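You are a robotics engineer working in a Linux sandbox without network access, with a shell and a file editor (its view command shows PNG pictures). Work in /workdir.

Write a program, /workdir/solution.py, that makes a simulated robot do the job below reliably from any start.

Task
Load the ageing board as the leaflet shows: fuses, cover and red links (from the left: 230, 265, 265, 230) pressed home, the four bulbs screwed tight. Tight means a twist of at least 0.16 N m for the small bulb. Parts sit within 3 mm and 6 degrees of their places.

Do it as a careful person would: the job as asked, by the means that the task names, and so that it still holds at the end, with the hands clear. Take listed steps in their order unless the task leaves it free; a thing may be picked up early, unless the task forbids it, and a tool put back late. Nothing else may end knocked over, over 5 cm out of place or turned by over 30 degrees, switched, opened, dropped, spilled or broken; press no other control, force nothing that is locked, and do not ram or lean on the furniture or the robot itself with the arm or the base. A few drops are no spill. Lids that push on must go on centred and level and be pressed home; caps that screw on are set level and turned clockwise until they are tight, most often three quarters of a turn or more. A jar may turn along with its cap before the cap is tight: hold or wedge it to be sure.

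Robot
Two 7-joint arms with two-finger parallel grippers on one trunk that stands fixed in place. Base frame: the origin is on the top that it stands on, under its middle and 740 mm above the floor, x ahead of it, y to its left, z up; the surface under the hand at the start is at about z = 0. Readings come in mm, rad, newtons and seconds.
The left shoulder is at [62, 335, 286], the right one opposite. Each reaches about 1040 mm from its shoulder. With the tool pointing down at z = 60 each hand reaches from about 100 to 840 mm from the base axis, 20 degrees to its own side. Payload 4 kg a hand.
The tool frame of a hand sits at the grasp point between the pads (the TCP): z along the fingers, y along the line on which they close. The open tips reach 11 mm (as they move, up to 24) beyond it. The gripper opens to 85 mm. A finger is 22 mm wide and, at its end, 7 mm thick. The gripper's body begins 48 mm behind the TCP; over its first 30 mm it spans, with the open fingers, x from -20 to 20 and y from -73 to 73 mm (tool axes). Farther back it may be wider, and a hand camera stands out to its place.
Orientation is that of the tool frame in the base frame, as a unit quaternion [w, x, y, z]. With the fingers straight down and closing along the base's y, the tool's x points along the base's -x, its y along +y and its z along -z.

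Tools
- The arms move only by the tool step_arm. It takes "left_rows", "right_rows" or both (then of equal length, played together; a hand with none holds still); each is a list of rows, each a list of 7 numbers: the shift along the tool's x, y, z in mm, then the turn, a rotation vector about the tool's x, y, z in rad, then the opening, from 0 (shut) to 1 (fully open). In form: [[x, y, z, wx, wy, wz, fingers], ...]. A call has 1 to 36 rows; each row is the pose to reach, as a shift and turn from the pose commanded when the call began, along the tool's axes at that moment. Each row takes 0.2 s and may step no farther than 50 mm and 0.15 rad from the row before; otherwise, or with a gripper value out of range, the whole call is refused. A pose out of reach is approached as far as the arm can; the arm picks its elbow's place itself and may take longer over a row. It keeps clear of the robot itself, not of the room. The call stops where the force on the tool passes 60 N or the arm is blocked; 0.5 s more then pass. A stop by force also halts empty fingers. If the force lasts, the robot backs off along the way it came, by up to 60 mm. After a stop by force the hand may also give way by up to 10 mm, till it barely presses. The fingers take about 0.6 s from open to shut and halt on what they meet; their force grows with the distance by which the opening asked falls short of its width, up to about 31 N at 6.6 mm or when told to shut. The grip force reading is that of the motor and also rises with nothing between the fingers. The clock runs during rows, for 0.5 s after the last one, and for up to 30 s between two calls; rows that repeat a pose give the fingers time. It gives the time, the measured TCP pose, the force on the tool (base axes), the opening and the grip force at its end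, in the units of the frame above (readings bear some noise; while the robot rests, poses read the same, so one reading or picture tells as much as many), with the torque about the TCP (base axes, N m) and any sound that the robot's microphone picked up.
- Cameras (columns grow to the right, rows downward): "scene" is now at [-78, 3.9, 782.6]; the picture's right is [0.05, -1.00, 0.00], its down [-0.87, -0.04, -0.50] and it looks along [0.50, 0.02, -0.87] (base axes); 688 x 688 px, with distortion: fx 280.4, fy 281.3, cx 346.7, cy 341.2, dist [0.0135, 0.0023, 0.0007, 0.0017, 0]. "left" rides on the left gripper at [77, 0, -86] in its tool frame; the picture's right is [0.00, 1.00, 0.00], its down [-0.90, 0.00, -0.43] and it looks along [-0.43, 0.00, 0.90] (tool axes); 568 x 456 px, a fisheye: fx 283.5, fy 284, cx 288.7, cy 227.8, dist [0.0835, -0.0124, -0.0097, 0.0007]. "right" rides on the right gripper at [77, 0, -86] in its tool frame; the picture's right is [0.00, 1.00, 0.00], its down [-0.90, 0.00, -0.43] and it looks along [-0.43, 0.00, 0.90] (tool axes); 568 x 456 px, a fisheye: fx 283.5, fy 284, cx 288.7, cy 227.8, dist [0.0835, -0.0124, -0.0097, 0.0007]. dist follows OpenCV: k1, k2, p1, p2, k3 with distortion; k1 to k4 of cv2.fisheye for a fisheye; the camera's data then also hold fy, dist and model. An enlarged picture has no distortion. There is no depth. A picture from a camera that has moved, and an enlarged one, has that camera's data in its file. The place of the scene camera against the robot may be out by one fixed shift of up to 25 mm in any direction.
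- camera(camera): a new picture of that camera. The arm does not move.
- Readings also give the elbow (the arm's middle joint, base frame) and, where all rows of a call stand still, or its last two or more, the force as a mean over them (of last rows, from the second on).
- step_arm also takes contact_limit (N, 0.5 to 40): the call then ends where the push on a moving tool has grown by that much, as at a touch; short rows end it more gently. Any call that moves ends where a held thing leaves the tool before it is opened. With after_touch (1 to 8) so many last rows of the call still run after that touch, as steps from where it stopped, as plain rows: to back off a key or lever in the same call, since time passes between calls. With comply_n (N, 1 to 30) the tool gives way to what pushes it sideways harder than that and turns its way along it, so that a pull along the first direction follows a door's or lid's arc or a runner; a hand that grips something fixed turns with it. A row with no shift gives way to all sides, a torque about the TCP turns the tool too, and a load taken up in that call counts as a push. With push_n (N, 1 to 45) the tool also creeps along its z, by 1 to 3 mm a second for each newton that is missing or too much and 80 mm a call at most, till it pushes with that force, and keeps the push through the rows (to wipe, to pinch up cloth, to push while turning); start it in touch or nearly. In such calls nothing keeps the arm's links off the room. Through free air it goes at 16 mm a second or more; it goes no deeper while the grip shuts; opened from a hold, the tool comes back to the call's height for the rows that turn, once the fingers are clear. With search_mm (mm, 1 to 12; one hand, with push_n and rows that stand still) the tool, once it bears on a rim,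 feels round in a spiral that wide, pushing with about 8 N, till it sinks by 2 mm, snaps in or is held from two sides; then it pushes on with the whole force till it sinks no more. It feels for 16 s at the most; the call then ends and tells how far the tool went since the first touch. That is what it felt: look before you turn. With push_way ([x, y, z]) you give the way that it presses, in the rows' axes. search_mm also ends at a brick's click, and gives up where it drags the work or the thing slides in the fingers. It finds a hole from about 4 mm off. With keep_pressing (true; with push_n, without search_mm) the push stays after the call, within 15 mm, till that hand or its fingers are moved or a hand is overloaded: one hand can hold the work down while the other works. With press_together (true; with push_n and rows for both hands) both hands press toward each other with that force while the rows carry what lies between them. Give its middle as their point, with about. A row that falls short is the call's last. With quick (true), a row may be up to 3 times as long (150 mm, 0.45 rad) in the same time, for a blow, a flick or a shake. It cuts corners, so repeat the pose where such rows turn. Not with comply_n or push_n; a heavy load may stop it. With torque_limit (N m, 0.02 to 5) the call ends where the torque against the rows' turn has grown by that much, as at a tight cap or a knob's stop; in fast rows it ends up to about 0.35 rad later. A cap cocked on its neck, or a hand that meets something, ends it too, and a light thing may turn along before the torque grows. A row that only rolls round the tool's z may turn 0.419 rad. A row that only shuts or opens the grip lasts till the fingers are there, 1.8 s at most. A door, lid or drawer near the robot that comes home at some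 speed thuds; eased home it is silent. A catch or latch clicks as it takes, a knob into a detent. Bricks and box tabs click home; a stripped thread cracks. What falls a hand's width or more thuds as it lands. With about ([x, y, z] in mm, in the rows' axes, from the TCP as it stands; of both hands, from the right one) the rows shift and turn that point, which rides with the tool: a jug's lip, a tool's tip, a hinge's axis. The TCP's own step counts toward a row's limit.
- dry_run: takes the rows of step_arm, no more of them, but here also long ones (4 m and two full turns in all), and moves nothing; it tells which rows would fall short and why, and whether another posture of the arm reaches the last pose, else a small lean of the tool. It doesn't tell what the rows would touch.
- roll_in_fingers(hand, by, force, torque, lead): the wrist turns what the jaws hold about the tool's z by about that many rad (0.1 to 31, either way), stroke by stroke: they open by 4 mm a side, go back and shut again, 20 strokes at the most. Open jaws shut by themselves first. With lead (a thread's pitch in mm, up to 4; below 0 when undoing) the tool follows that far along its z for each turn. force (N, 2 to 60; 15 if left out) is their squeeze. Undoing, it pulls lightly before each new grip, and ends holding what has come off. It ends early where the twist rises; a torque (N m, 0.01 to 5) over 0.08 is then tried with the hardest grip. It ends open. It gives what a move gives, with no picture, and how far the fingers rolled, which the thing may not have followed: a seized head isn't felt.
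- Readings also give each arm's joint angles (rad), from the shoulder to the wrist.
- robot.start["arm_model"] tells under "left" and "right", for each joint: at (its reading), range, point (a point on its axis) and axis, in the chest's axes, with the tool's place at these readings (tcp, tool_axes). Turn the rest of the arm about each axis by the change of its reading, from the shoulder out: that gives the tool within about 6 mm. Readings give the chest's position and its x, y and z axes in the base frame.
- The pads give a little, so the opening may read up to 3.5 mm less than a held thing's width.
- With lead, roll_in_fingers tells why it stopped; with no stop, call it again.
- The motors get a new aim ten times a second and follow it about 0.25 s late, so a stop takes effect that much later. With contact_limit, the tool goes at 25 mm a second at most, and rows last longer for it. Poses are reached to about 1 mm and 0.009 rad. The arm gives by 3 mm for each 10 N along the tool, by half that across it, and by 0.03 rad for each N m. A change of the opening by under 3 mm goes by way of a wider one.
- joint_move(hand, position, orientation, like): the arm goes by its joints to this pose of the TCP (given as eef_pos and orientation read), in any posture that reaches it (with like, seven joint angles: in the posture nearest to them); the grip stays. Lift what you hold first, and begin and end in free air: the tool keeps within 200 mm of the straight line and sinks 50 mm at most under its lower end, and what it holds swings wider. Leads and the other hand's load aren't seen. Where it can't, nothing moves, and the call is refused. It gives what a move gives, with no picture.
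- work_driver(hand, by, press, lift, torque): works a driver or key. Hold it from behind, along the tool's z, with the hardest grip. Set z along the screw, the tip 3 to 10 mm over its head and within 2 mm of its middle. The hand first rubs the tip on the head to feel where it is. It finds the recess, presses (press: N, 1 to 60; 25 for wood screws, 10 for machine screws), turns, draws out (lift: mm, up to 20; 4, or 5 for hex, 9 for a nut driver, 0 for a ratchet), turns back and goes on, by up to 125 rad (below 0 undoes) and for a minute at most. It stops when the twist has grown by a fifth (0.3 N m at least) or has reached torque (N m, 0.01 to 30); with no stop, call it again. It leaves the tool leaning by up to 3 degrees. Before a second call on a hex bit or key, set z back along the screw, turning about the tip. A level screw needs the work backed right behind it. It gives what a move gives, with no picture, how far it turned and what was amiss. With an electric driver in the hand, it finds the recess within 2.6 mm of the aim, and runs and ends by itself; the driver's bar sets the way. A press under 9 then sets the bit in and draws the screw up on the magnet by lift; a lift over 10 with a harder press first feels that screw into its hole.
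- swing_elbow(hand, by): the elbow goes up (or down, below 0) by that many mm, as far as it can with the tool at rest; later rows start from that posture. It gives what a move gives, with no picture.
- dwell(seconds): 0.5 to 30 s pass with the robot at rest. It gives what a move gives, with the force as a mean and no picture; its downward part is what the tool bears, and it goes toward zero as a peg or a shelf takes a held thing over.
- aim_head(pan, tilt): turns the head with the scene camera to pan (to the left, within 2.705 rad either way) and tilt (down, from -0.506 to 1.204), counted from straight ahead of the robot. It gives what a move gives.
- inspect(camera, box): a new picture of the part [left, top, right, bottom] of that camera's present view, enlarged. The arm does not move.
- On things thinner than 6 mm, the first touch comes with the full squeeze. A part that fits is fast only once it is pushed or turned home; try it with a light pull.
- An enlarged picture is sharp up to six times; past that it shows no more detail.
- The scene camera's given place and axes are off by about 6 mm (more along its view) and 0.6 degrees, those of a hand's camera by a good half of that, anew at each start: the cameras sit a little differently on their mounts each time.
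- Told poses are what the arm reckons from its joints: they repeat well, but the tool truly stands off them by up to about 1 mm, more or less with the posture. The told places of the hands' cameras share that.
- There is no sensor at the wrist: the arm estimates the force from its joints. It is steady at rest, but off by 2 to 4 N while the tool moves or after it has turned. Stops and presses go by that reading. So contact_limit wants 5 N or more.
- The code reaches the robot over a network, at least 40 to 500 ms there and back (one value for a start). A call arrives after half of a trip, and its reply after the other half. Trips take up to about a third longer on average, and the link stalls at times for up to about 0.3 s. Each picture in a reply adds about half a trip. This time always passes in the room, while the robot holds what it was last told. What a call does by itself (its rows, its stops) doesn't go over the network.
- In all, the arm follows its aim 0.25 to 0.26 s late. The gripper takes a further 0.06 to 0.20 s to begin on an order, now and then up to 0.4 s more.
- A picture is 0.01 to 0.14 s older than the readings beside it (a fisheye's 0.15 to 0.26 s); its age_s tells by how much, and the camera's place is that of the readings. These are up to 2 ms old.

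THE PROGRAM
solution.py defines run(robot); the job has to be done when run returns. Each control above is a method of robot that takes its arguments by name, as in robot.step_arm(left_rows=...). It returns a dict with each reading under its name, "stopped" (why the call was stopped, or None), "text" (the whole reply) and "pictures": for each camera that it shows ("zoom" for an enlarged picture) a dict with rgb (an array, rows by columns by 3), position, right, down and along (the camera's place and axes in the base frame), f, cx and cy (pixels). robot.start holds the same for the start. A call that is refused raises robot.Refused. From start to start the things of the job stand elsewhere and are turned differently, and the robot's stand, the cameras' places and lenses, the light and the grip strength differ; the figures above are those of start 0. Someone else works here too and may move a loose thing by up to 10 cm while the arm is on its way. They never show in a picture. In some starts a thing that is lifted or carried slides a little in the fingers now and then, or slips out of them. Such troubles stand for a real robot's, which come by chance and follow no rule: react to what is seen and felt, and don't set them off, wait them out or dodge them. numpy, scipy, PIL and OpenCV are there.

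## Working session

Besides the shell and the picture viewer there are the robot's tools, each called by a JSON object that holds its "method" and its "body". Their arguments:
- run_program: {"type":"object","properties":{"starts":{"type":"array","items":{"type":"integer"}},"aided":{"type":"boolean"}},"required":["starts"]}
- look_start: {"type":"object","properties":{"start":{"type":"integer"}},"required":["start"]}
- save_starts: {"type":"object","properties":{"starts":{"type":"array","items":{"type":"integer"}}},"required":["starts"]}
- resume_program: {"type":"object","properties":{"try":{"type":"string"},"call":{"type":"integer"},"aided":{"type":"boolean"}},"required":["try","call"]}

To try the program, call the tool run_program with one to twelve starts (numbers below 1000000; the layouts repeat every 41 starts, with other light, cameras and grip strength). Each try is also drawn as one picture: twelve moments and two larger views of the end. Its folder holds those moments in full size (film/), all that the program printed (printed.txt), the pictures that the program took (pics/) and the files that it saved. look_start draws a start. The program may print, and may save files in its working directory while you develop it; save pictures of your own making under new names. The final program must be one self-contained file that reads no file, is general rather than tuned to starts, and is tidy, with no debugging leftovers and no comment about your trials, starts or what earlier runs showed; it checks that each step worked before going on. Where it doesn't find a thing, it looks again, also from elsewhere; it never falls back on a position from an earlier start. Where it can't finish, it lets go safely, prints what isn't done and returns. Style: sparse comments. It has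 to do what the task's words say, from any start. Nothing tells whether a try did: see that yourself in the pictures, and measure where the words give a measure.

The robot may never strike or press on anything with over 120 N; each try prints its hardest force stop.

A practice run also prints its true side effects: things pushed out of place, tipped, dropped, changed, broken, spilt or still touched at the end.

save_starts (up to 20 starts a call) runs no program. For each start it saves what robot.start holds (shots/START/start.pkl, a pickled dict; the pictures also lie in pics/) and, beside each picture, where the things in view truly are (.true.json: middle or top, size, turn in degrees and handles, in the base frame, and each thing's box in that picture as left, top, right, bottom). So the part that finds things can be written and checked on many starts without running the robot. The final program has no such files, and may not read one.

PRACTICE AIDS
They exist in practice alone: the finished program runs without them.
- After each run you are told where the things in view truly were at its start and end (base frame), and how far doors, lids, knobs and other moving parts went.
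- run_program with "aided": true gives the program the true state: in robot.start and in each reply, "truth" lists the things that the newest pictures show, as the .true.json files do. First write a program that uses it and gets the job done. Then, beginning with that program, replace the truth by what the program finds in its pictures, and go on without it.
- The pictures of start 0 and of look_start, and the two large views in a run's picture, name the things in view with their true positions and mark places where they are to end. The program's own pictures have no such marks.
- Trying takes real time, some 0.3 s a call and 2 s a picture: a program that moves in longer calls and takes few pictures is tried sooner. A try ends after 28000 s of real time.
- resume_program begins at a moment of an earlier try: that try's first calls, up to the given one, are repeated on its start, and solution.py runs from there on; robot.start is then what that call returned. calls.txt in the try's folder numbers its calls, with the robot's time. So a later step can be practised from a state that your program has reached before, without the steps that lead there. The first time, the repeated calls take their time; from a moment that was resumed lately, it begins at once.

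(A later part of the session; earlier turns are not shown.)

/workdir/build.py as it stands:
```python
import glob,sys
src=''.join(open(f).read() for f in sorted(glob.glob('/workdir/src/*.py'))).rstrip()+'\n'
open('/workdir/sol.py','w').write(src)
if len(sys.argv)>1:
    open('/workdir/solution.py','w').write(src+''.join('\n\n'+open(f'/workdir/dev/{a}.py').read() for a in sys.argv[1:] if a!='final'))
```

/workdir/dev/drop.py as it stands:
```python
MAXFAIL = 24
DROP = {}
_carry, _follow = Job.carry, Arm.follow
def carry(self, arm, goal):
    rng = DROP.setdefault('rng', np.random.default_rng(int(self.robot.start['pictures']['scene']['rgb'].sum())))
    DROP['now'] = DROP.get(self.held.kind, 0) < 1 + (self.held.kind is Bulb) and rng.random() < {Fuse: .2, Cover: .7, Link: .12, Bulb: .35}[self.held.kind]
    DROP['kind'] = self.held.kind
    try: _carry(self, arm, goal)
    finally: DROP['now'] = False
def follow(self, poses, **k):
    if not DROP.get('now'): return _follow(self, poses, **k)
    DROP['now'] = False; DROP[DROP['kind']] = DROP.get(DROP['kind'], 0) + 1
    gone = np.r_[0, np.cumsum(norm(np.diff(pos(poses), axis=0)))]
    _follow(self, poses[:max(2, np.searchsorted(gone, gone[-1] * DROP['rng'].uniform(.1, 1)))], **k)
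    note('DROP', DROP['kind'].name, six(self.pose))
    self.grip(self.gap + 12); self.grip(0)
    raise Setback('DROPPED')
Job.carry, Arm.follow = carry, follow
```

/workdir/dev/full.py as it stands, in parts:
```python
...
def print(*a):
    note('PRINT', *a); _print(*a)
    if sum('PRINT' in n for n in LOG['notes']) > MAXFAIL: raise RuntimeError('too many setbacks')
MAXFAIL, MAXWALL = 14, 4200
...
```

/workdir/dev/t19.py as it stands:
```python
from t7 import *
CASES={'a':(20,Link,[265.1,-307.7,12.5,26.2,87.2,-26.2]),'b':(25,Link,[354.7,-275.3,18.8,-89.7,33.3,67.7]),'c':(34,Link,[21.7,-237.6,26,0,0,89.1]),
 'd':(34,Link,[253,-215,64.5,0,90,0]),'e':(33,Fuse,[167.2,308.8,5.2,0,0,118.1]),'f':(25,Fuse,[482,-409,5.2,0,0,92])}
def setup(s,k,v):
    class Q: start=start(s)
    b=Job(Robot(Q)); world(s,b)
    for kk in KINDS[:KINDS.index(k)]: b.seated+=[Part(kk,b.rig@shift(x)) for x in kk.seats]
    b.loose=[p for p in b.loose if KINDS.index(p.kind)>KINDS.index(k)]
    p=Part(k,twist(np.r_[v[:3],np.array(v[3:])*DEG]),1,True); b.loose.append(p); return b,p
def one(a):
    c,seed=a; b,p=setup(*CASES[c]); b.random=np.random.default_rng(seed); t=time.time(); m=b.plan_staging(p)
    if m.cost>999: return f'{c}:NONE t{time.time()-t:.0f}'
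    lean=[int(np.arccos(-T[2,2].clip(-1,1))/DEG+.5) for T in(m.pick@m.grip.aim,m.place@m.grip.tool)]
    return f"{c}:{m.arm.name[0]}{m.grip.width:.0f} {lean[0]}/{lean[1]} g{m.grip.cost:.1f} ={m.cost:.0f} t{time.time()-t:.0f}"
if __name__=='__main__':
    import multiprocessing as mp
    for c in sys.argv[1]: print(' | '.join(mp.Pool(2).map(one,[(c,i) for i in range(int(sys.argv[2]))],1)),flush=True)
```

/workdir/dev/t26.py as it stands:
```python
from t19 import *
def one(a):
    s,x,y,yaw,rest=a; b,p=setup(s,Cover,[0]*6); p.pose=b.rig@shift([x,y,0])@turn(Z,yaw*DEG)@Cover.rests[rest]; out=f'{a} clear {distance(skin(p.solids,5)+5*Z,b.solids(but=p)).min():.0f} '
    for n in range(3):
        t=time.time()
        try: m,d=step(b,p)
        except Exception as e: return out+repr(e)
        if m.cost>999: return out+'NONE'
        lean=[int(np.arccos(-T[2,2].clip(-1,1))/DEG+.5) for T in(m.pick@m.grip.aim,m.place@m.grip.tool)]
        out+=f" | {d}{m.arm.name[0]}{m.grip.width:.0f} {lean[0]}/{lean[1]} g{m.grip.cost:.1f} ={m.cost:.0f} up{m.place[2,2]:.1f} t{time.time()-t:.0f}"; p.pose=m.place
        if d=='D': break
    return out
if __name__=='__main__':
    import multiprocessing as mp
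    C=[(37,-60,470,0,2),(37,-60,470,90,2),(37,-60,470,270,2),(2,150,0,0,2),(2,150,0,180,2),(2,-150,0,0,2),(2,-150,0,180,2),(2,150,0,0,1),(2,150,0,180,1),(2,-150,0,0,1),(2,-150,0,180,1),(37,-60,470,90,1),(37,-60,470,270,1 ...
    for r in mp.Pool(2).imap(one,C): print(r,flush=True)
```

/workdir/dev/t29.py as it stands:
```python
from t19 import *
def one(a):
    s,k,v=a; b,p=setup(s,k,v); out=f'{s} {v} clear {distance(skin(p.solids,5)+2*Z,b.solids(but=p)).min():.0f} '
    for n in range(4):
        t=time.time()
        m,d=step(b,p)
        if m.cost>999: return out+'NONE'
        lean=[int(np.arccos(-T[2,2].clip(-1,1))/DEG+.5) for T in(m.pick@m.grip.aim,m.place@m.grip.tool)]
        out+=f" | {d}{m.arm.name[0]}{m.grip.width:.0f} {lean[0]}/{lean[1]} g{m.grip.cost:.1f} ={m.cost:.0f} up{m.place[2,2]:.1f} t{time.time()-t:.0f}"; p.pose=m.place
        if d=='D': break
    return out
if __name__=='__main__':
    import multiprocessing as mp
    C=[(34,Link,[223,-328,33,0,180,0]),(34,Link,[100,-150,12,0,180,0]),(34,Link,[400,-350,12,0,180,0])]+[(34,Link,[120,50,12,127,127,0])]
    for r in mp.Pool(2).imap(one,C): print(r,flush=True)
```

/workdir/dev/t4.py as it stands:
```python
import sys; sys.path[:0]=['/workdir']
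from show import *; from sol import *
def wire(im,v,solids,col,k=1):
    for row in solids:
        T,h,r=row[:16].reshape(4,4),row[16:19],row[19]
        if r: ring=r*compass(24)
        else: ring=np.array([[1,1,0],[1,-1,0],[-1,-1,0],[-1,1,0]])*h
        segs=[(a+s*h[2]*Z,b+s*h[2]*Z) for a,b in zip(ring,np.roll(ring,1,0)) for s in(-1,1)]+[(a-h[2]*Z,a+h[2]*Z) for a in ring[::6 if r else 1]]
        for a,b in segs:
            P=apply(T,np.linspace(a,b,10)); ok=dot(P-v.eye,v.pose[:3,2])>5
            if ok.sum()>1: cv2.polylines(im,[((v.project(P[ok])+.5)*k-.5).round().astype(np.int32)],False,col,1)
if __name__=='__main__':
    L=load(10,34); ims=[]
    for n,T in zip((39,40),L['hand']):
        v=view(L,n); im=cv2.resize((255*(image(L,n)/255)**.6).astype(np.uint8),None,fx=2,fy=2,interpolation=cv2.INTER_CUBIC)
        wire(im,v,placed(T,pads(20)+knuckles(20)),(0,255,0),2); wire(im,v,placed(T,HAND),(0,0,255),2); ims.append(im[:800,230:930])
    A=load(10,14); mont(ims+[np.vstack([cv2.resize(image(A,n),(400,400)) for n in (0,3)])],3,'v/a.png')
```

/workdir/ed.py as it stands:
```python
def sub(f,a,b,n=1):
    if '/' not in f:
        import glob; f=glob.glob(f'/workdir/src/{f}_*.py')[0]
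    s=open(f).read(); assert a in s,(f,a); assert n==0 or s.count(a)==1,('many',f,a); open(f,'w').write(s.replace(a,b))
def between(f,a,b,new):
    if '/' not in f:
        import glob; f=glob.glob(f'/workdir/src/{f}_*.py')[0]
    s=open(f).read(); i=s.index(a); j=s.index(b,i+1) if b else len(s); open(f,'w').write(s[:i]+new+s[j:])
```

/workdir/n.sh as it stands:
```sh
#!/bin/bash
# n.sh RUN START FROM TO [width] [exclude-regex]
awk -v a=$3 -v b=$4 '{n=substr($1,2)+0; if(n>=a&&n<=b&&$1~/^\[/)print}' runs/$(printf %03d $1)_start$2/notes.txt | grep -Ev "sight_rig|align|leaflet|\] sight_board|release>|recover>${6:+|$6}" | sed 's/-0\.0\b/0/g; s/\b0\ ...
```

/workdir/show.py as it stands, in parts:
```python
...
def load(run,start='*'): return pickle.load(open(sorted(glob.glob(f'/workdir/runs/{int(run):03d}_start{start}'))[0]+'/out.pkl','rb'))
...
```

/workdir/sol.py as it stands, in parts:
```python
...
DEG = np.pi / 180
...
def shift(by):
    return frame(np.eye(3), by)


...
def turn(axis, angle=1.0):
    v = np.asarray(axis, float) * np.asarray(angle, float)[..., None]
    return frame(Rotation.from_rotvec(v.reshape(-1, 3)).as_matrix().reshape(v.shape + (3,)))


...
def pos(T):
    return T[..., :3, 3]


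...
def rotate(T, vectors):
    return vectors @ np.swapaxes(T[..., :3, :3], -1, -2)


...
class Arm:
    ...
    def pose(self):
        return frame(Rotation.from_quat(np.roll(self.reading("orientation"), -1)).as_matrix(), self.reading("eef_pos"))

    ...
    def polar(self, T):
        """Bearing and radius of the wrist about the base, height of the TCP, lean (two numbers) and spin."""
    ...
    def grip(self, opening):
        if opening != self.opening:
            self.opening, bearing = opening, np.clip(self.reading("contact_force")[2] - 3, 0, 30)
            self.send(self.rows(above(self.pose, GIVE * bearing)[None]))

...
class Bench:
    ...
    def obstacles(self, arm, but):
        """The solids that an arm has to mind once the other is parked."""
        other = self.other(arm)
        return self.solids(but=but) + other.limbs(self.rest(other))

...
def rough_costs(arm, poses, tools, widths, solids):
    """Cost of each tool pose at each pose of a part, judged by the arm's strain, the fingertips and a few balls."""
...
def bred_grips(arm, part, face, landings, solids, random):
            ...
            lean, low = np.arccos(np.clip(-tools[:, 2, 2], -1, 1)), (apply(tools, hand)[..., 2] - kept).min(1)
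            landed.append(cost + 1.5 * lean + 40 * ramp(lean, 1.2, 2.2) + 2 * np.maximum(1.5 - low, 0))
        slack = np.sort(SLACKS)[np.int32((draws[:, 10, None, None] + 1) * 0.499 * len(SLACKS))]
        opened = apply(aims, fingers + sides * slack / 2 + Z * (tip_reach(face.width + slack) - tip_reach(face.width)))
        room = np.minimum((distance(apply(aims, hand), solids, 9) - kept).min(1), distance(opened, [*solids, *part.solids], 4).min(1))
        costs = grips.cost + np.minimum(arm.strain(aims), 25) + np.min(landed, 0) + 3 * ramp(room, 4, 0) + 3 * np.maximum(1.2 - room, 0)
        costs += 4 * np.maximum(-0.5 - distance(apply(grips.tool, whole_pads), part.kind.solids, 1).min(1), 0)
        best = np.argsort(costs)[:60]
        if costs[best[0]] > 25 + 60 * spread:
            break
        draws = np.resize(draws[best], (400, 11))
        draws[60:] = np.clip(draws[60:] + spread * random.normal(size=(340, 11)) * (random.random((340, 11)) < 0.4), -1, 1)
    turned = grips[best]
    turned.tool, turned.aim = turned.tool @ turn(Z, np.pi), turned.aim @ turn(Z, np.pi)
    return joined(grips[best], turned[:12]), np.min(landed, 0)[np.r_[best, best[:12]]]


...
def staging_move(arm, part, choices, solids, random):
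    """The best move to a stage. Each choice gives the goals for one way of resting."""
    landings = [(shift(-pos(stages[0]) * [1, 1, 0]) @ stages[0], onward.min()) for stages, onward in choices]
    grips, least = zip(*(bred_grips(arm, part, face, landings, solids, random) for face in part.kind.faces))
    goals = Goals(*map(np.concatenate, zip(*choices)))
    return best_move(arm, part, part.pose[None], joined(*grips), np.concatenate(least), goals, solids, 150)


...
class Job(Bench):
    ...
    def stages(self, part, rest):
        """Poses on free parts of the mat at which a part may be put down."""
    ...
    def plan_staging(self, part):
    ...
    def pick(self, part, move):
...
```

```bash
cd /workdir && cat > e_tmp.py <<'E'
from ed import *
between('i','''        if stages[0, 2, 2] < -0.5:''','''    def plan_staging''','''        if stages[0, 2, 2] > -0.5:
            alike = stages[:, :3, 2] @ rotate(turn(Z, self.random.normal()), part.pose[:3, 2])
            return 5 * (alike - alike.min())
        grips = part.kind.righting
        costs = [rough_costs(arm, stages, grips.tool, grips.width, self.obstacles(arm, part)) for arm in self.arms]
        return 5 + np.min(costs, (0, 2), initial=10)

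''')
E
python3 e_tmp.py && cat keep/src_020/*.py > sol.py && python3 dev/t19.py c 4; python3 build.py && python3 dev/t29.py; ./n.sh 20 75 452 457 200; ./n.sh 20 75 0 20 200 | grep align; python3 -c "import json;print(json.load(open('rigs.json'))[34])"
```

```text
c:NONE t15 | c:NONE t13 | c:NONE t12 | c:NONE t11
34 [223, -328, 33, 0, 180, 0] clear 2  | Sr30 53/37 g1.3 =14 up0.0 t34 | Dl30 40/50 g2.3 =8 up1.0 t33
34 [100, -150, 12, 0, 180, 0] clear 2  | Sl30 0/0 g1.0 =30 up-1.0 t32 | Sl13 39/51 g1.1 =12 up0.0 t26 | Dr13 40/50 g0.9 =4 up1.0 t0
34 [400, -350, 12, 0, 180, 0] clear 2  | Sl13 38/52 g1.7 =16 up0.0 t31 | Dr13 40/50 g0.9 =4 up1.0 t1
34 [120, 50, 12, 127, 127, 0] clear 2  | Sr23 5/5 g1.1 =29 up-1.0 t33 | Sr13 43/47 g1.1 =29 up0.0 t44 | Sl13 0/0 g1.0 =6 up0.0 t34 | Dr13 40/50 g0.9 =4 up1.0 t0
[456 v110] record link[21.7 -237.1 26 0 0 -90.5] 1.00S
[456 v110] plan_seating False
[456 v110] plan_seating False
[456 v110] plan_staging left cost 18 g3.4 w13 open 37 lean 56,34 to [514. 311. 15.]
[456 v110] pick> link[21.7 -237.1 26 0 0 -90.5] 1.00
[245.0, -80.0, 0.0]
```

```bash
cd /workdir && grep -E "align|leaflet" runs/020_start75/notes.txt | head -4 | cut -c1-200; ls -d runs/*_start34 runs/*_start75; cat > dev/t30.py <<'E'
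from t19 import *
def one(a):
    v,seed,dy=a; b,p=setup(34,Link,v); b.random=np.random.default_rng(seed); t=time.time()
    b.rig=b.rig@shift(dy)
    m=b.plan_staging(p)
    if m.cost>999: return f'{a}:NONE t{time.time()-t:.0f}'
    lean=[int(np.arccos(-T[2,2].clip(-1,1))/DEG+.5) for T in(m.pick@m.grip.aim,m.place@m.grip.tool)]
    return f"{a}:{m.arm.name[0]}{m.grip.width:.0f} {lean[0]}/{lean[1]} g{m.grip.cost:.1f} ={m.cost:.0f} t{time.time()-t:.0f} polar {m.arm.polar(m.pick@m.grip.aim).round(2)}"
if __name__=='__main__':
    import multiprocessing as mp
    for r in mp.Pool(2).imap(one,[([21.7,y,26,0,0,a],s,[0,0,0]) for y,a in ((-237.1,-90.5),(-237.6,-90.9),(-236,-90),(-238,-90)) for s in range(3)]): print(r,flush=True)
E
python3 dev/t30.py
```

```text
[5 v1] find_leaflet ([557.1, -169.2, -7.0, -0.5, 0.5, 1.1], array([1.]))
[13 v4] align ([244.7, -80.2, 0.0, 0.0, 0.0, -0.0], [1.2, -1.9, 3.3, -8.2, -1.0, -0.9])
[15 v5] find_leaflet ([563.9, -157.2, 0.0, 0.0, 0.0, 0.9], array([1.]))
[40 v18] align ([244.7, -80.3, 0.0, 0.0, 0.0, 0.2], [3.8, -0.5, 9.0, 0.4, 2.3, -1.1])
runs/010_start34
runs/016_start34
runs/018_start75
runs/019_start75
runs/020_start75
([21.7, -237.1, 26, 0, 0, -90.5], 0, [0, 0, 0]):l13 57/33 g3.4 =16 t23 polar [ -1.12 514.97  39.92  -0.99   0.07  -1.63]
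([21.7, -237.1, 26, 0, 0, -90.5], 1, [0, 0, 0]):r13 45/46 g4.0 =17 t29 polar [  1.07 285.37  41.38   0.26   0.74  -0.5 ]
([21.7, -237.1, 26, 0, 0, -90.5], 2, [0, 0, 0]):r13 50/41 g4.2 =16 t21 polar [  1.11 305.79  40.73   0.26   0.83  -0.5 ]
([21.7, -237.6, 26, 0, 0, -90.9], 0, [0, 0, 0]):l13 54/36 g3.3 =15 t19 polar [ -1.14 507.62  39.48  -0.94   0.02  -1.59]
([21.7, -237.6, 26, 0, 0, -90.9], 1, [0, 0, 0]):r13 45/46 g3.7 =17 t24 polar [  1.06 282.84  42.29   0.26   0.74  -0.49]
([21.7, -237.6, 26, 0, 0, -90.9], 2, [0, 0, 0]):l13 53/38 g3.7 =16 t17 polar [ -1.15 500.34  37.08  -0.92  -0.01  -1.58]
([21.7, -236, 26, 0, 0, -90], 0, [0, 0, 0]):l13 55/35 g3.6 =16 t21 polar [ -1.13 510.25  39.71  -0.97   0.05  -1.61]
([21.7, -236, 26, 0, 0, -90], 1, [0, 0, 0]):l13 56/34 g2.9 =16 t21 polar [ -1.13 505.66  37.28  -0.97   0.03  -1.6 ]
([21.7, -236, 26, 0, 0, -90], 2, [0, 0, 0]):l13 54/36 g3.3 =15 t18 polar [ -1.14 514.16  41.72  -0.95   0.05  -1.58]
([21.7, -238, 26, 0, 0, -90], 0, [0, 0, 0]):l13 57/33 g2.9 =16 t22 polar [ -1.12 505.82  37.11  -1.     0.04  -1.59]
([21.7, -238, 26, 0, 0, -90], 1, [0, 0, 0]):r13 45/45 g3.8 =16 t24 polar [  1.08 286.62  43.19   0.26   0.75  -0.49]
([21.7, -238, 26, 0, 0, -90], 2, [0, 0, 0]):r13 49/42 g4.7 =16 t26 polar [  1.13 304.95  40.11   0.25   0.82  -0.5 ]
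```

```bash
cd /workdir && cat > e_tmp.py <<'E'
from ed import *
sub('h',"[(shift(-pos(stages[0]) * [1, 1, 0]) @ stages[0], onward.min()) for stages, onward in choices]","[(shift(-pos(stage) * [1, 1, 0]) @ stage, onward.min()) for stages, onward in choices for stage in stages[:2]]")
sub('h','''Each choice gives the goals for one way of resting."""''','''Each choice gives the goals for one way of resting, in pairs that look the same."""''')
E
python3 e_tmp.py && python3 build.py && python3 dev/t19.py c 4; python3 dev/t29.py
```

```text
c:l13 54/36 g3.1 =16 t30 | c:l13 54/36 g3.4 =16 t19 | c:l13 59/31 g2.4 =16 t23 | c:l13 45/45 g4.0 =18 t17
34 [223, -328, 33, 0, 180, 0] clear 2  | Sr13 54/36 g1.2 =12 up0.0 t44 | Dl13 45/45 g0.3 =6 up1.0 t3
34 [100, -150, 12, 0, 180, 0] clear 2  | Sl30 0/0 g1.0 =30 up-1.0 t42 | Sl13 38/52 g1.1 =12 up0.0 t26 | Dr13 40/50 g0.9 =4 up1.0 t0
34 [400, -350, 12, 0, 180, 0] clear 2  | Sl13 38/52 g1.7 =16 up0.0 t32 | Dr13 40/50 g0.9 =4 up1.0 t0
34 [120, 50, 12, 127, 127, 0] clear 2  | Sl23 4/2 g1.5 =29 up-1.0 t41 | Sl13 39/51 g1.1 =12 up0.0 t34 | Dr13 40/50 g0.9 =4 up1.0 t0
```

```bash
cd /workdir && python3 dev/t26.py; python3 dev/t19.py abef 2
```

```text
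(37, -60, 470, 0, 2) clear -6  | Sl26 47/0 g1.0 =23 up0.0 t26 | Sl26 0/0 g1.0 =8 up0.0 t36 | Dl44 45/45 g1.7 =6 up1.0 t1
(37, -60, 470, 90, 2) clear 4  | Sl46 9/9 g1.0 =29 up-0.7 t22 | Sl26 47/2 g1.0 =11 up0.0 t33 | Dl44 45/45 g1.7 =6 up1.0 t1
(37, -60, 470, 270, 2) clear 4  | Sl46 9/9 g1.0 =30 up-0.7 t30 | Sl26 47/2 g1.0 =11 up0.0 t30 | Dl44 45/45 g1.7 =6 up1.0 t1
(2, 150, 0, 0, 2) clear -6 NONE
(2, 150, 0, 180, 2) clear 4  | Sl46 10/10 g2.8 =35 up-0.7 t42 | Sl26 51/23 g1.0 =8 up0.0 t29 | Dr44 45/45 g1.7 =5 up1.0 t1
(2, -150, 0, 0, 2) clear 4  | Sr46 28/28 g1.7 =43 up-0.7 t31 | Sl46 9/9 g1.2 =31 up-0.7 t35 | Sl26 51/23 g1.0 =8 up0.0 t28
(2, -150, 0, 180, 2) clear 4  | Sl46 9/9 g1.5 =33 up-0.7 t29 | Sl26 51/23 g1.0 =8 up0.0 t28 | Dr44 45/45 g1.7 =5 up1.0 t2
(2, 150, 0, 0, 1) clear -6  | Sl44 1/1 g1.8 =8 up0.0 t44 | Dr44 45/45 g1.7 =5 up1.0 t1
(2, 150, 0, 180, 1) clear 5  | Sl26 0/0 g1.0 =7 up0.0 t41 | Dr44 45/45 g1.7 =5 up1.0 t2
(2, -150, 0, 0, 1) clear 5  | Sl44 21/21 g1.9 =10 up0.0 t46 | Dr44 45/45 g1.7 =5 up1.0 t1
(2, -150, 0, 180, 1) clear 5  | Sl26 3/3 g1.0 =7 up0.0 t33 | Dr44 45/45 g1.7 =5 up1.0 t1
(37, -60, 470, 90, 1) clear 5  | Sl26 0/0 g1.0 =7 up0.0 t28 | Dl44 45/45 g1.7 =6 up1.0 t1
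(37, -60, 470, 270, 1) clear 5  | Sl26 0/0 g1.0 =8 up0.0 t31 | Dl44 45/45 g1.7 =6 up1.0 t1
a:l30 8/7 g3.7 =16 t37 | a:r30 25/25 g2.5 =16 t34
b:r38 30/34 g1.5 =8 t30 | b:r38 30/34 g1.2 =8 t33
e:r10 7/2 g2.4 =5 t29 | e:r10 7/4 g2.9 =5 t27
f:l10 34/34 g3.5 =11 t36 | f:l10 48/48 g3.7 =12 t34
```

```bash
cd /workdir && cat > e_tmp.py <<'E'
from ed import *
sub('h',"> 25 + 60 * spread","> 35 + 50 * spread")
sub('dev/drop.py',"< 1 + (self.held.kind is Bulb) and rng.random() < {Fuse: .2, Cover: .7, Link: .12, Bulb: .35}","< 1 and rng.random() < {Fuse: .15, Cover: .9, Link: .25, Bulb: .3}")
sub('dev/drop.py',"MAXFAIL = 24","MAXFAIL, MAXWALL = 24, 5200")
E
python3 e_tmp.py && python3 build.py log full drop && cp -r src keep/src_021 && python3 dev/t5.py close 9:2 9:20 10:24 10:16 10:25 10:31 10:34 11:12 2>&1 | tail -8 | cut -c1-250
```

```text
10:16 v33 MISS small bulb [293.0, 490.0, 49.0]
10:16 v35 FALSE bulb 0.84 [ 4.  2. -0.] at [-13. 319.  67.]
10:34 v17 FALSE fuse 0.74 [ 4. -2. 12.] at [  68. -189.   17.]
10:34 v23 FALSE bulb 0.85 [ 6.  5. 15.] at [ -6. 226.  45.]
bulb 31 mean [ 0.02  0.03 -0.12  0.88  6.41] sd [0.87 0.78 0.81] agree [0.67 0.71 0.76 0.79 0.8 ]
cover 8 mean [ 0.78 -0.11  0.    0.98  3.89] sd [1.26 0.52 0.  ] agree [0.88 1.   1.   1.   1.  ]
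fuse 31 mean [-0.13  0.07  0.13  0.9   4.68] sd [0.59 0.63 0.7 ] agree [0.76 0.8  0.8  0.82 0.83]
link 32 mean [-0.28 -0.08 -0.    0.97  4.13] sd [0.68 0.94 0.4 ] agree [0.68 0.81 0.93 0.95 0.96]
```

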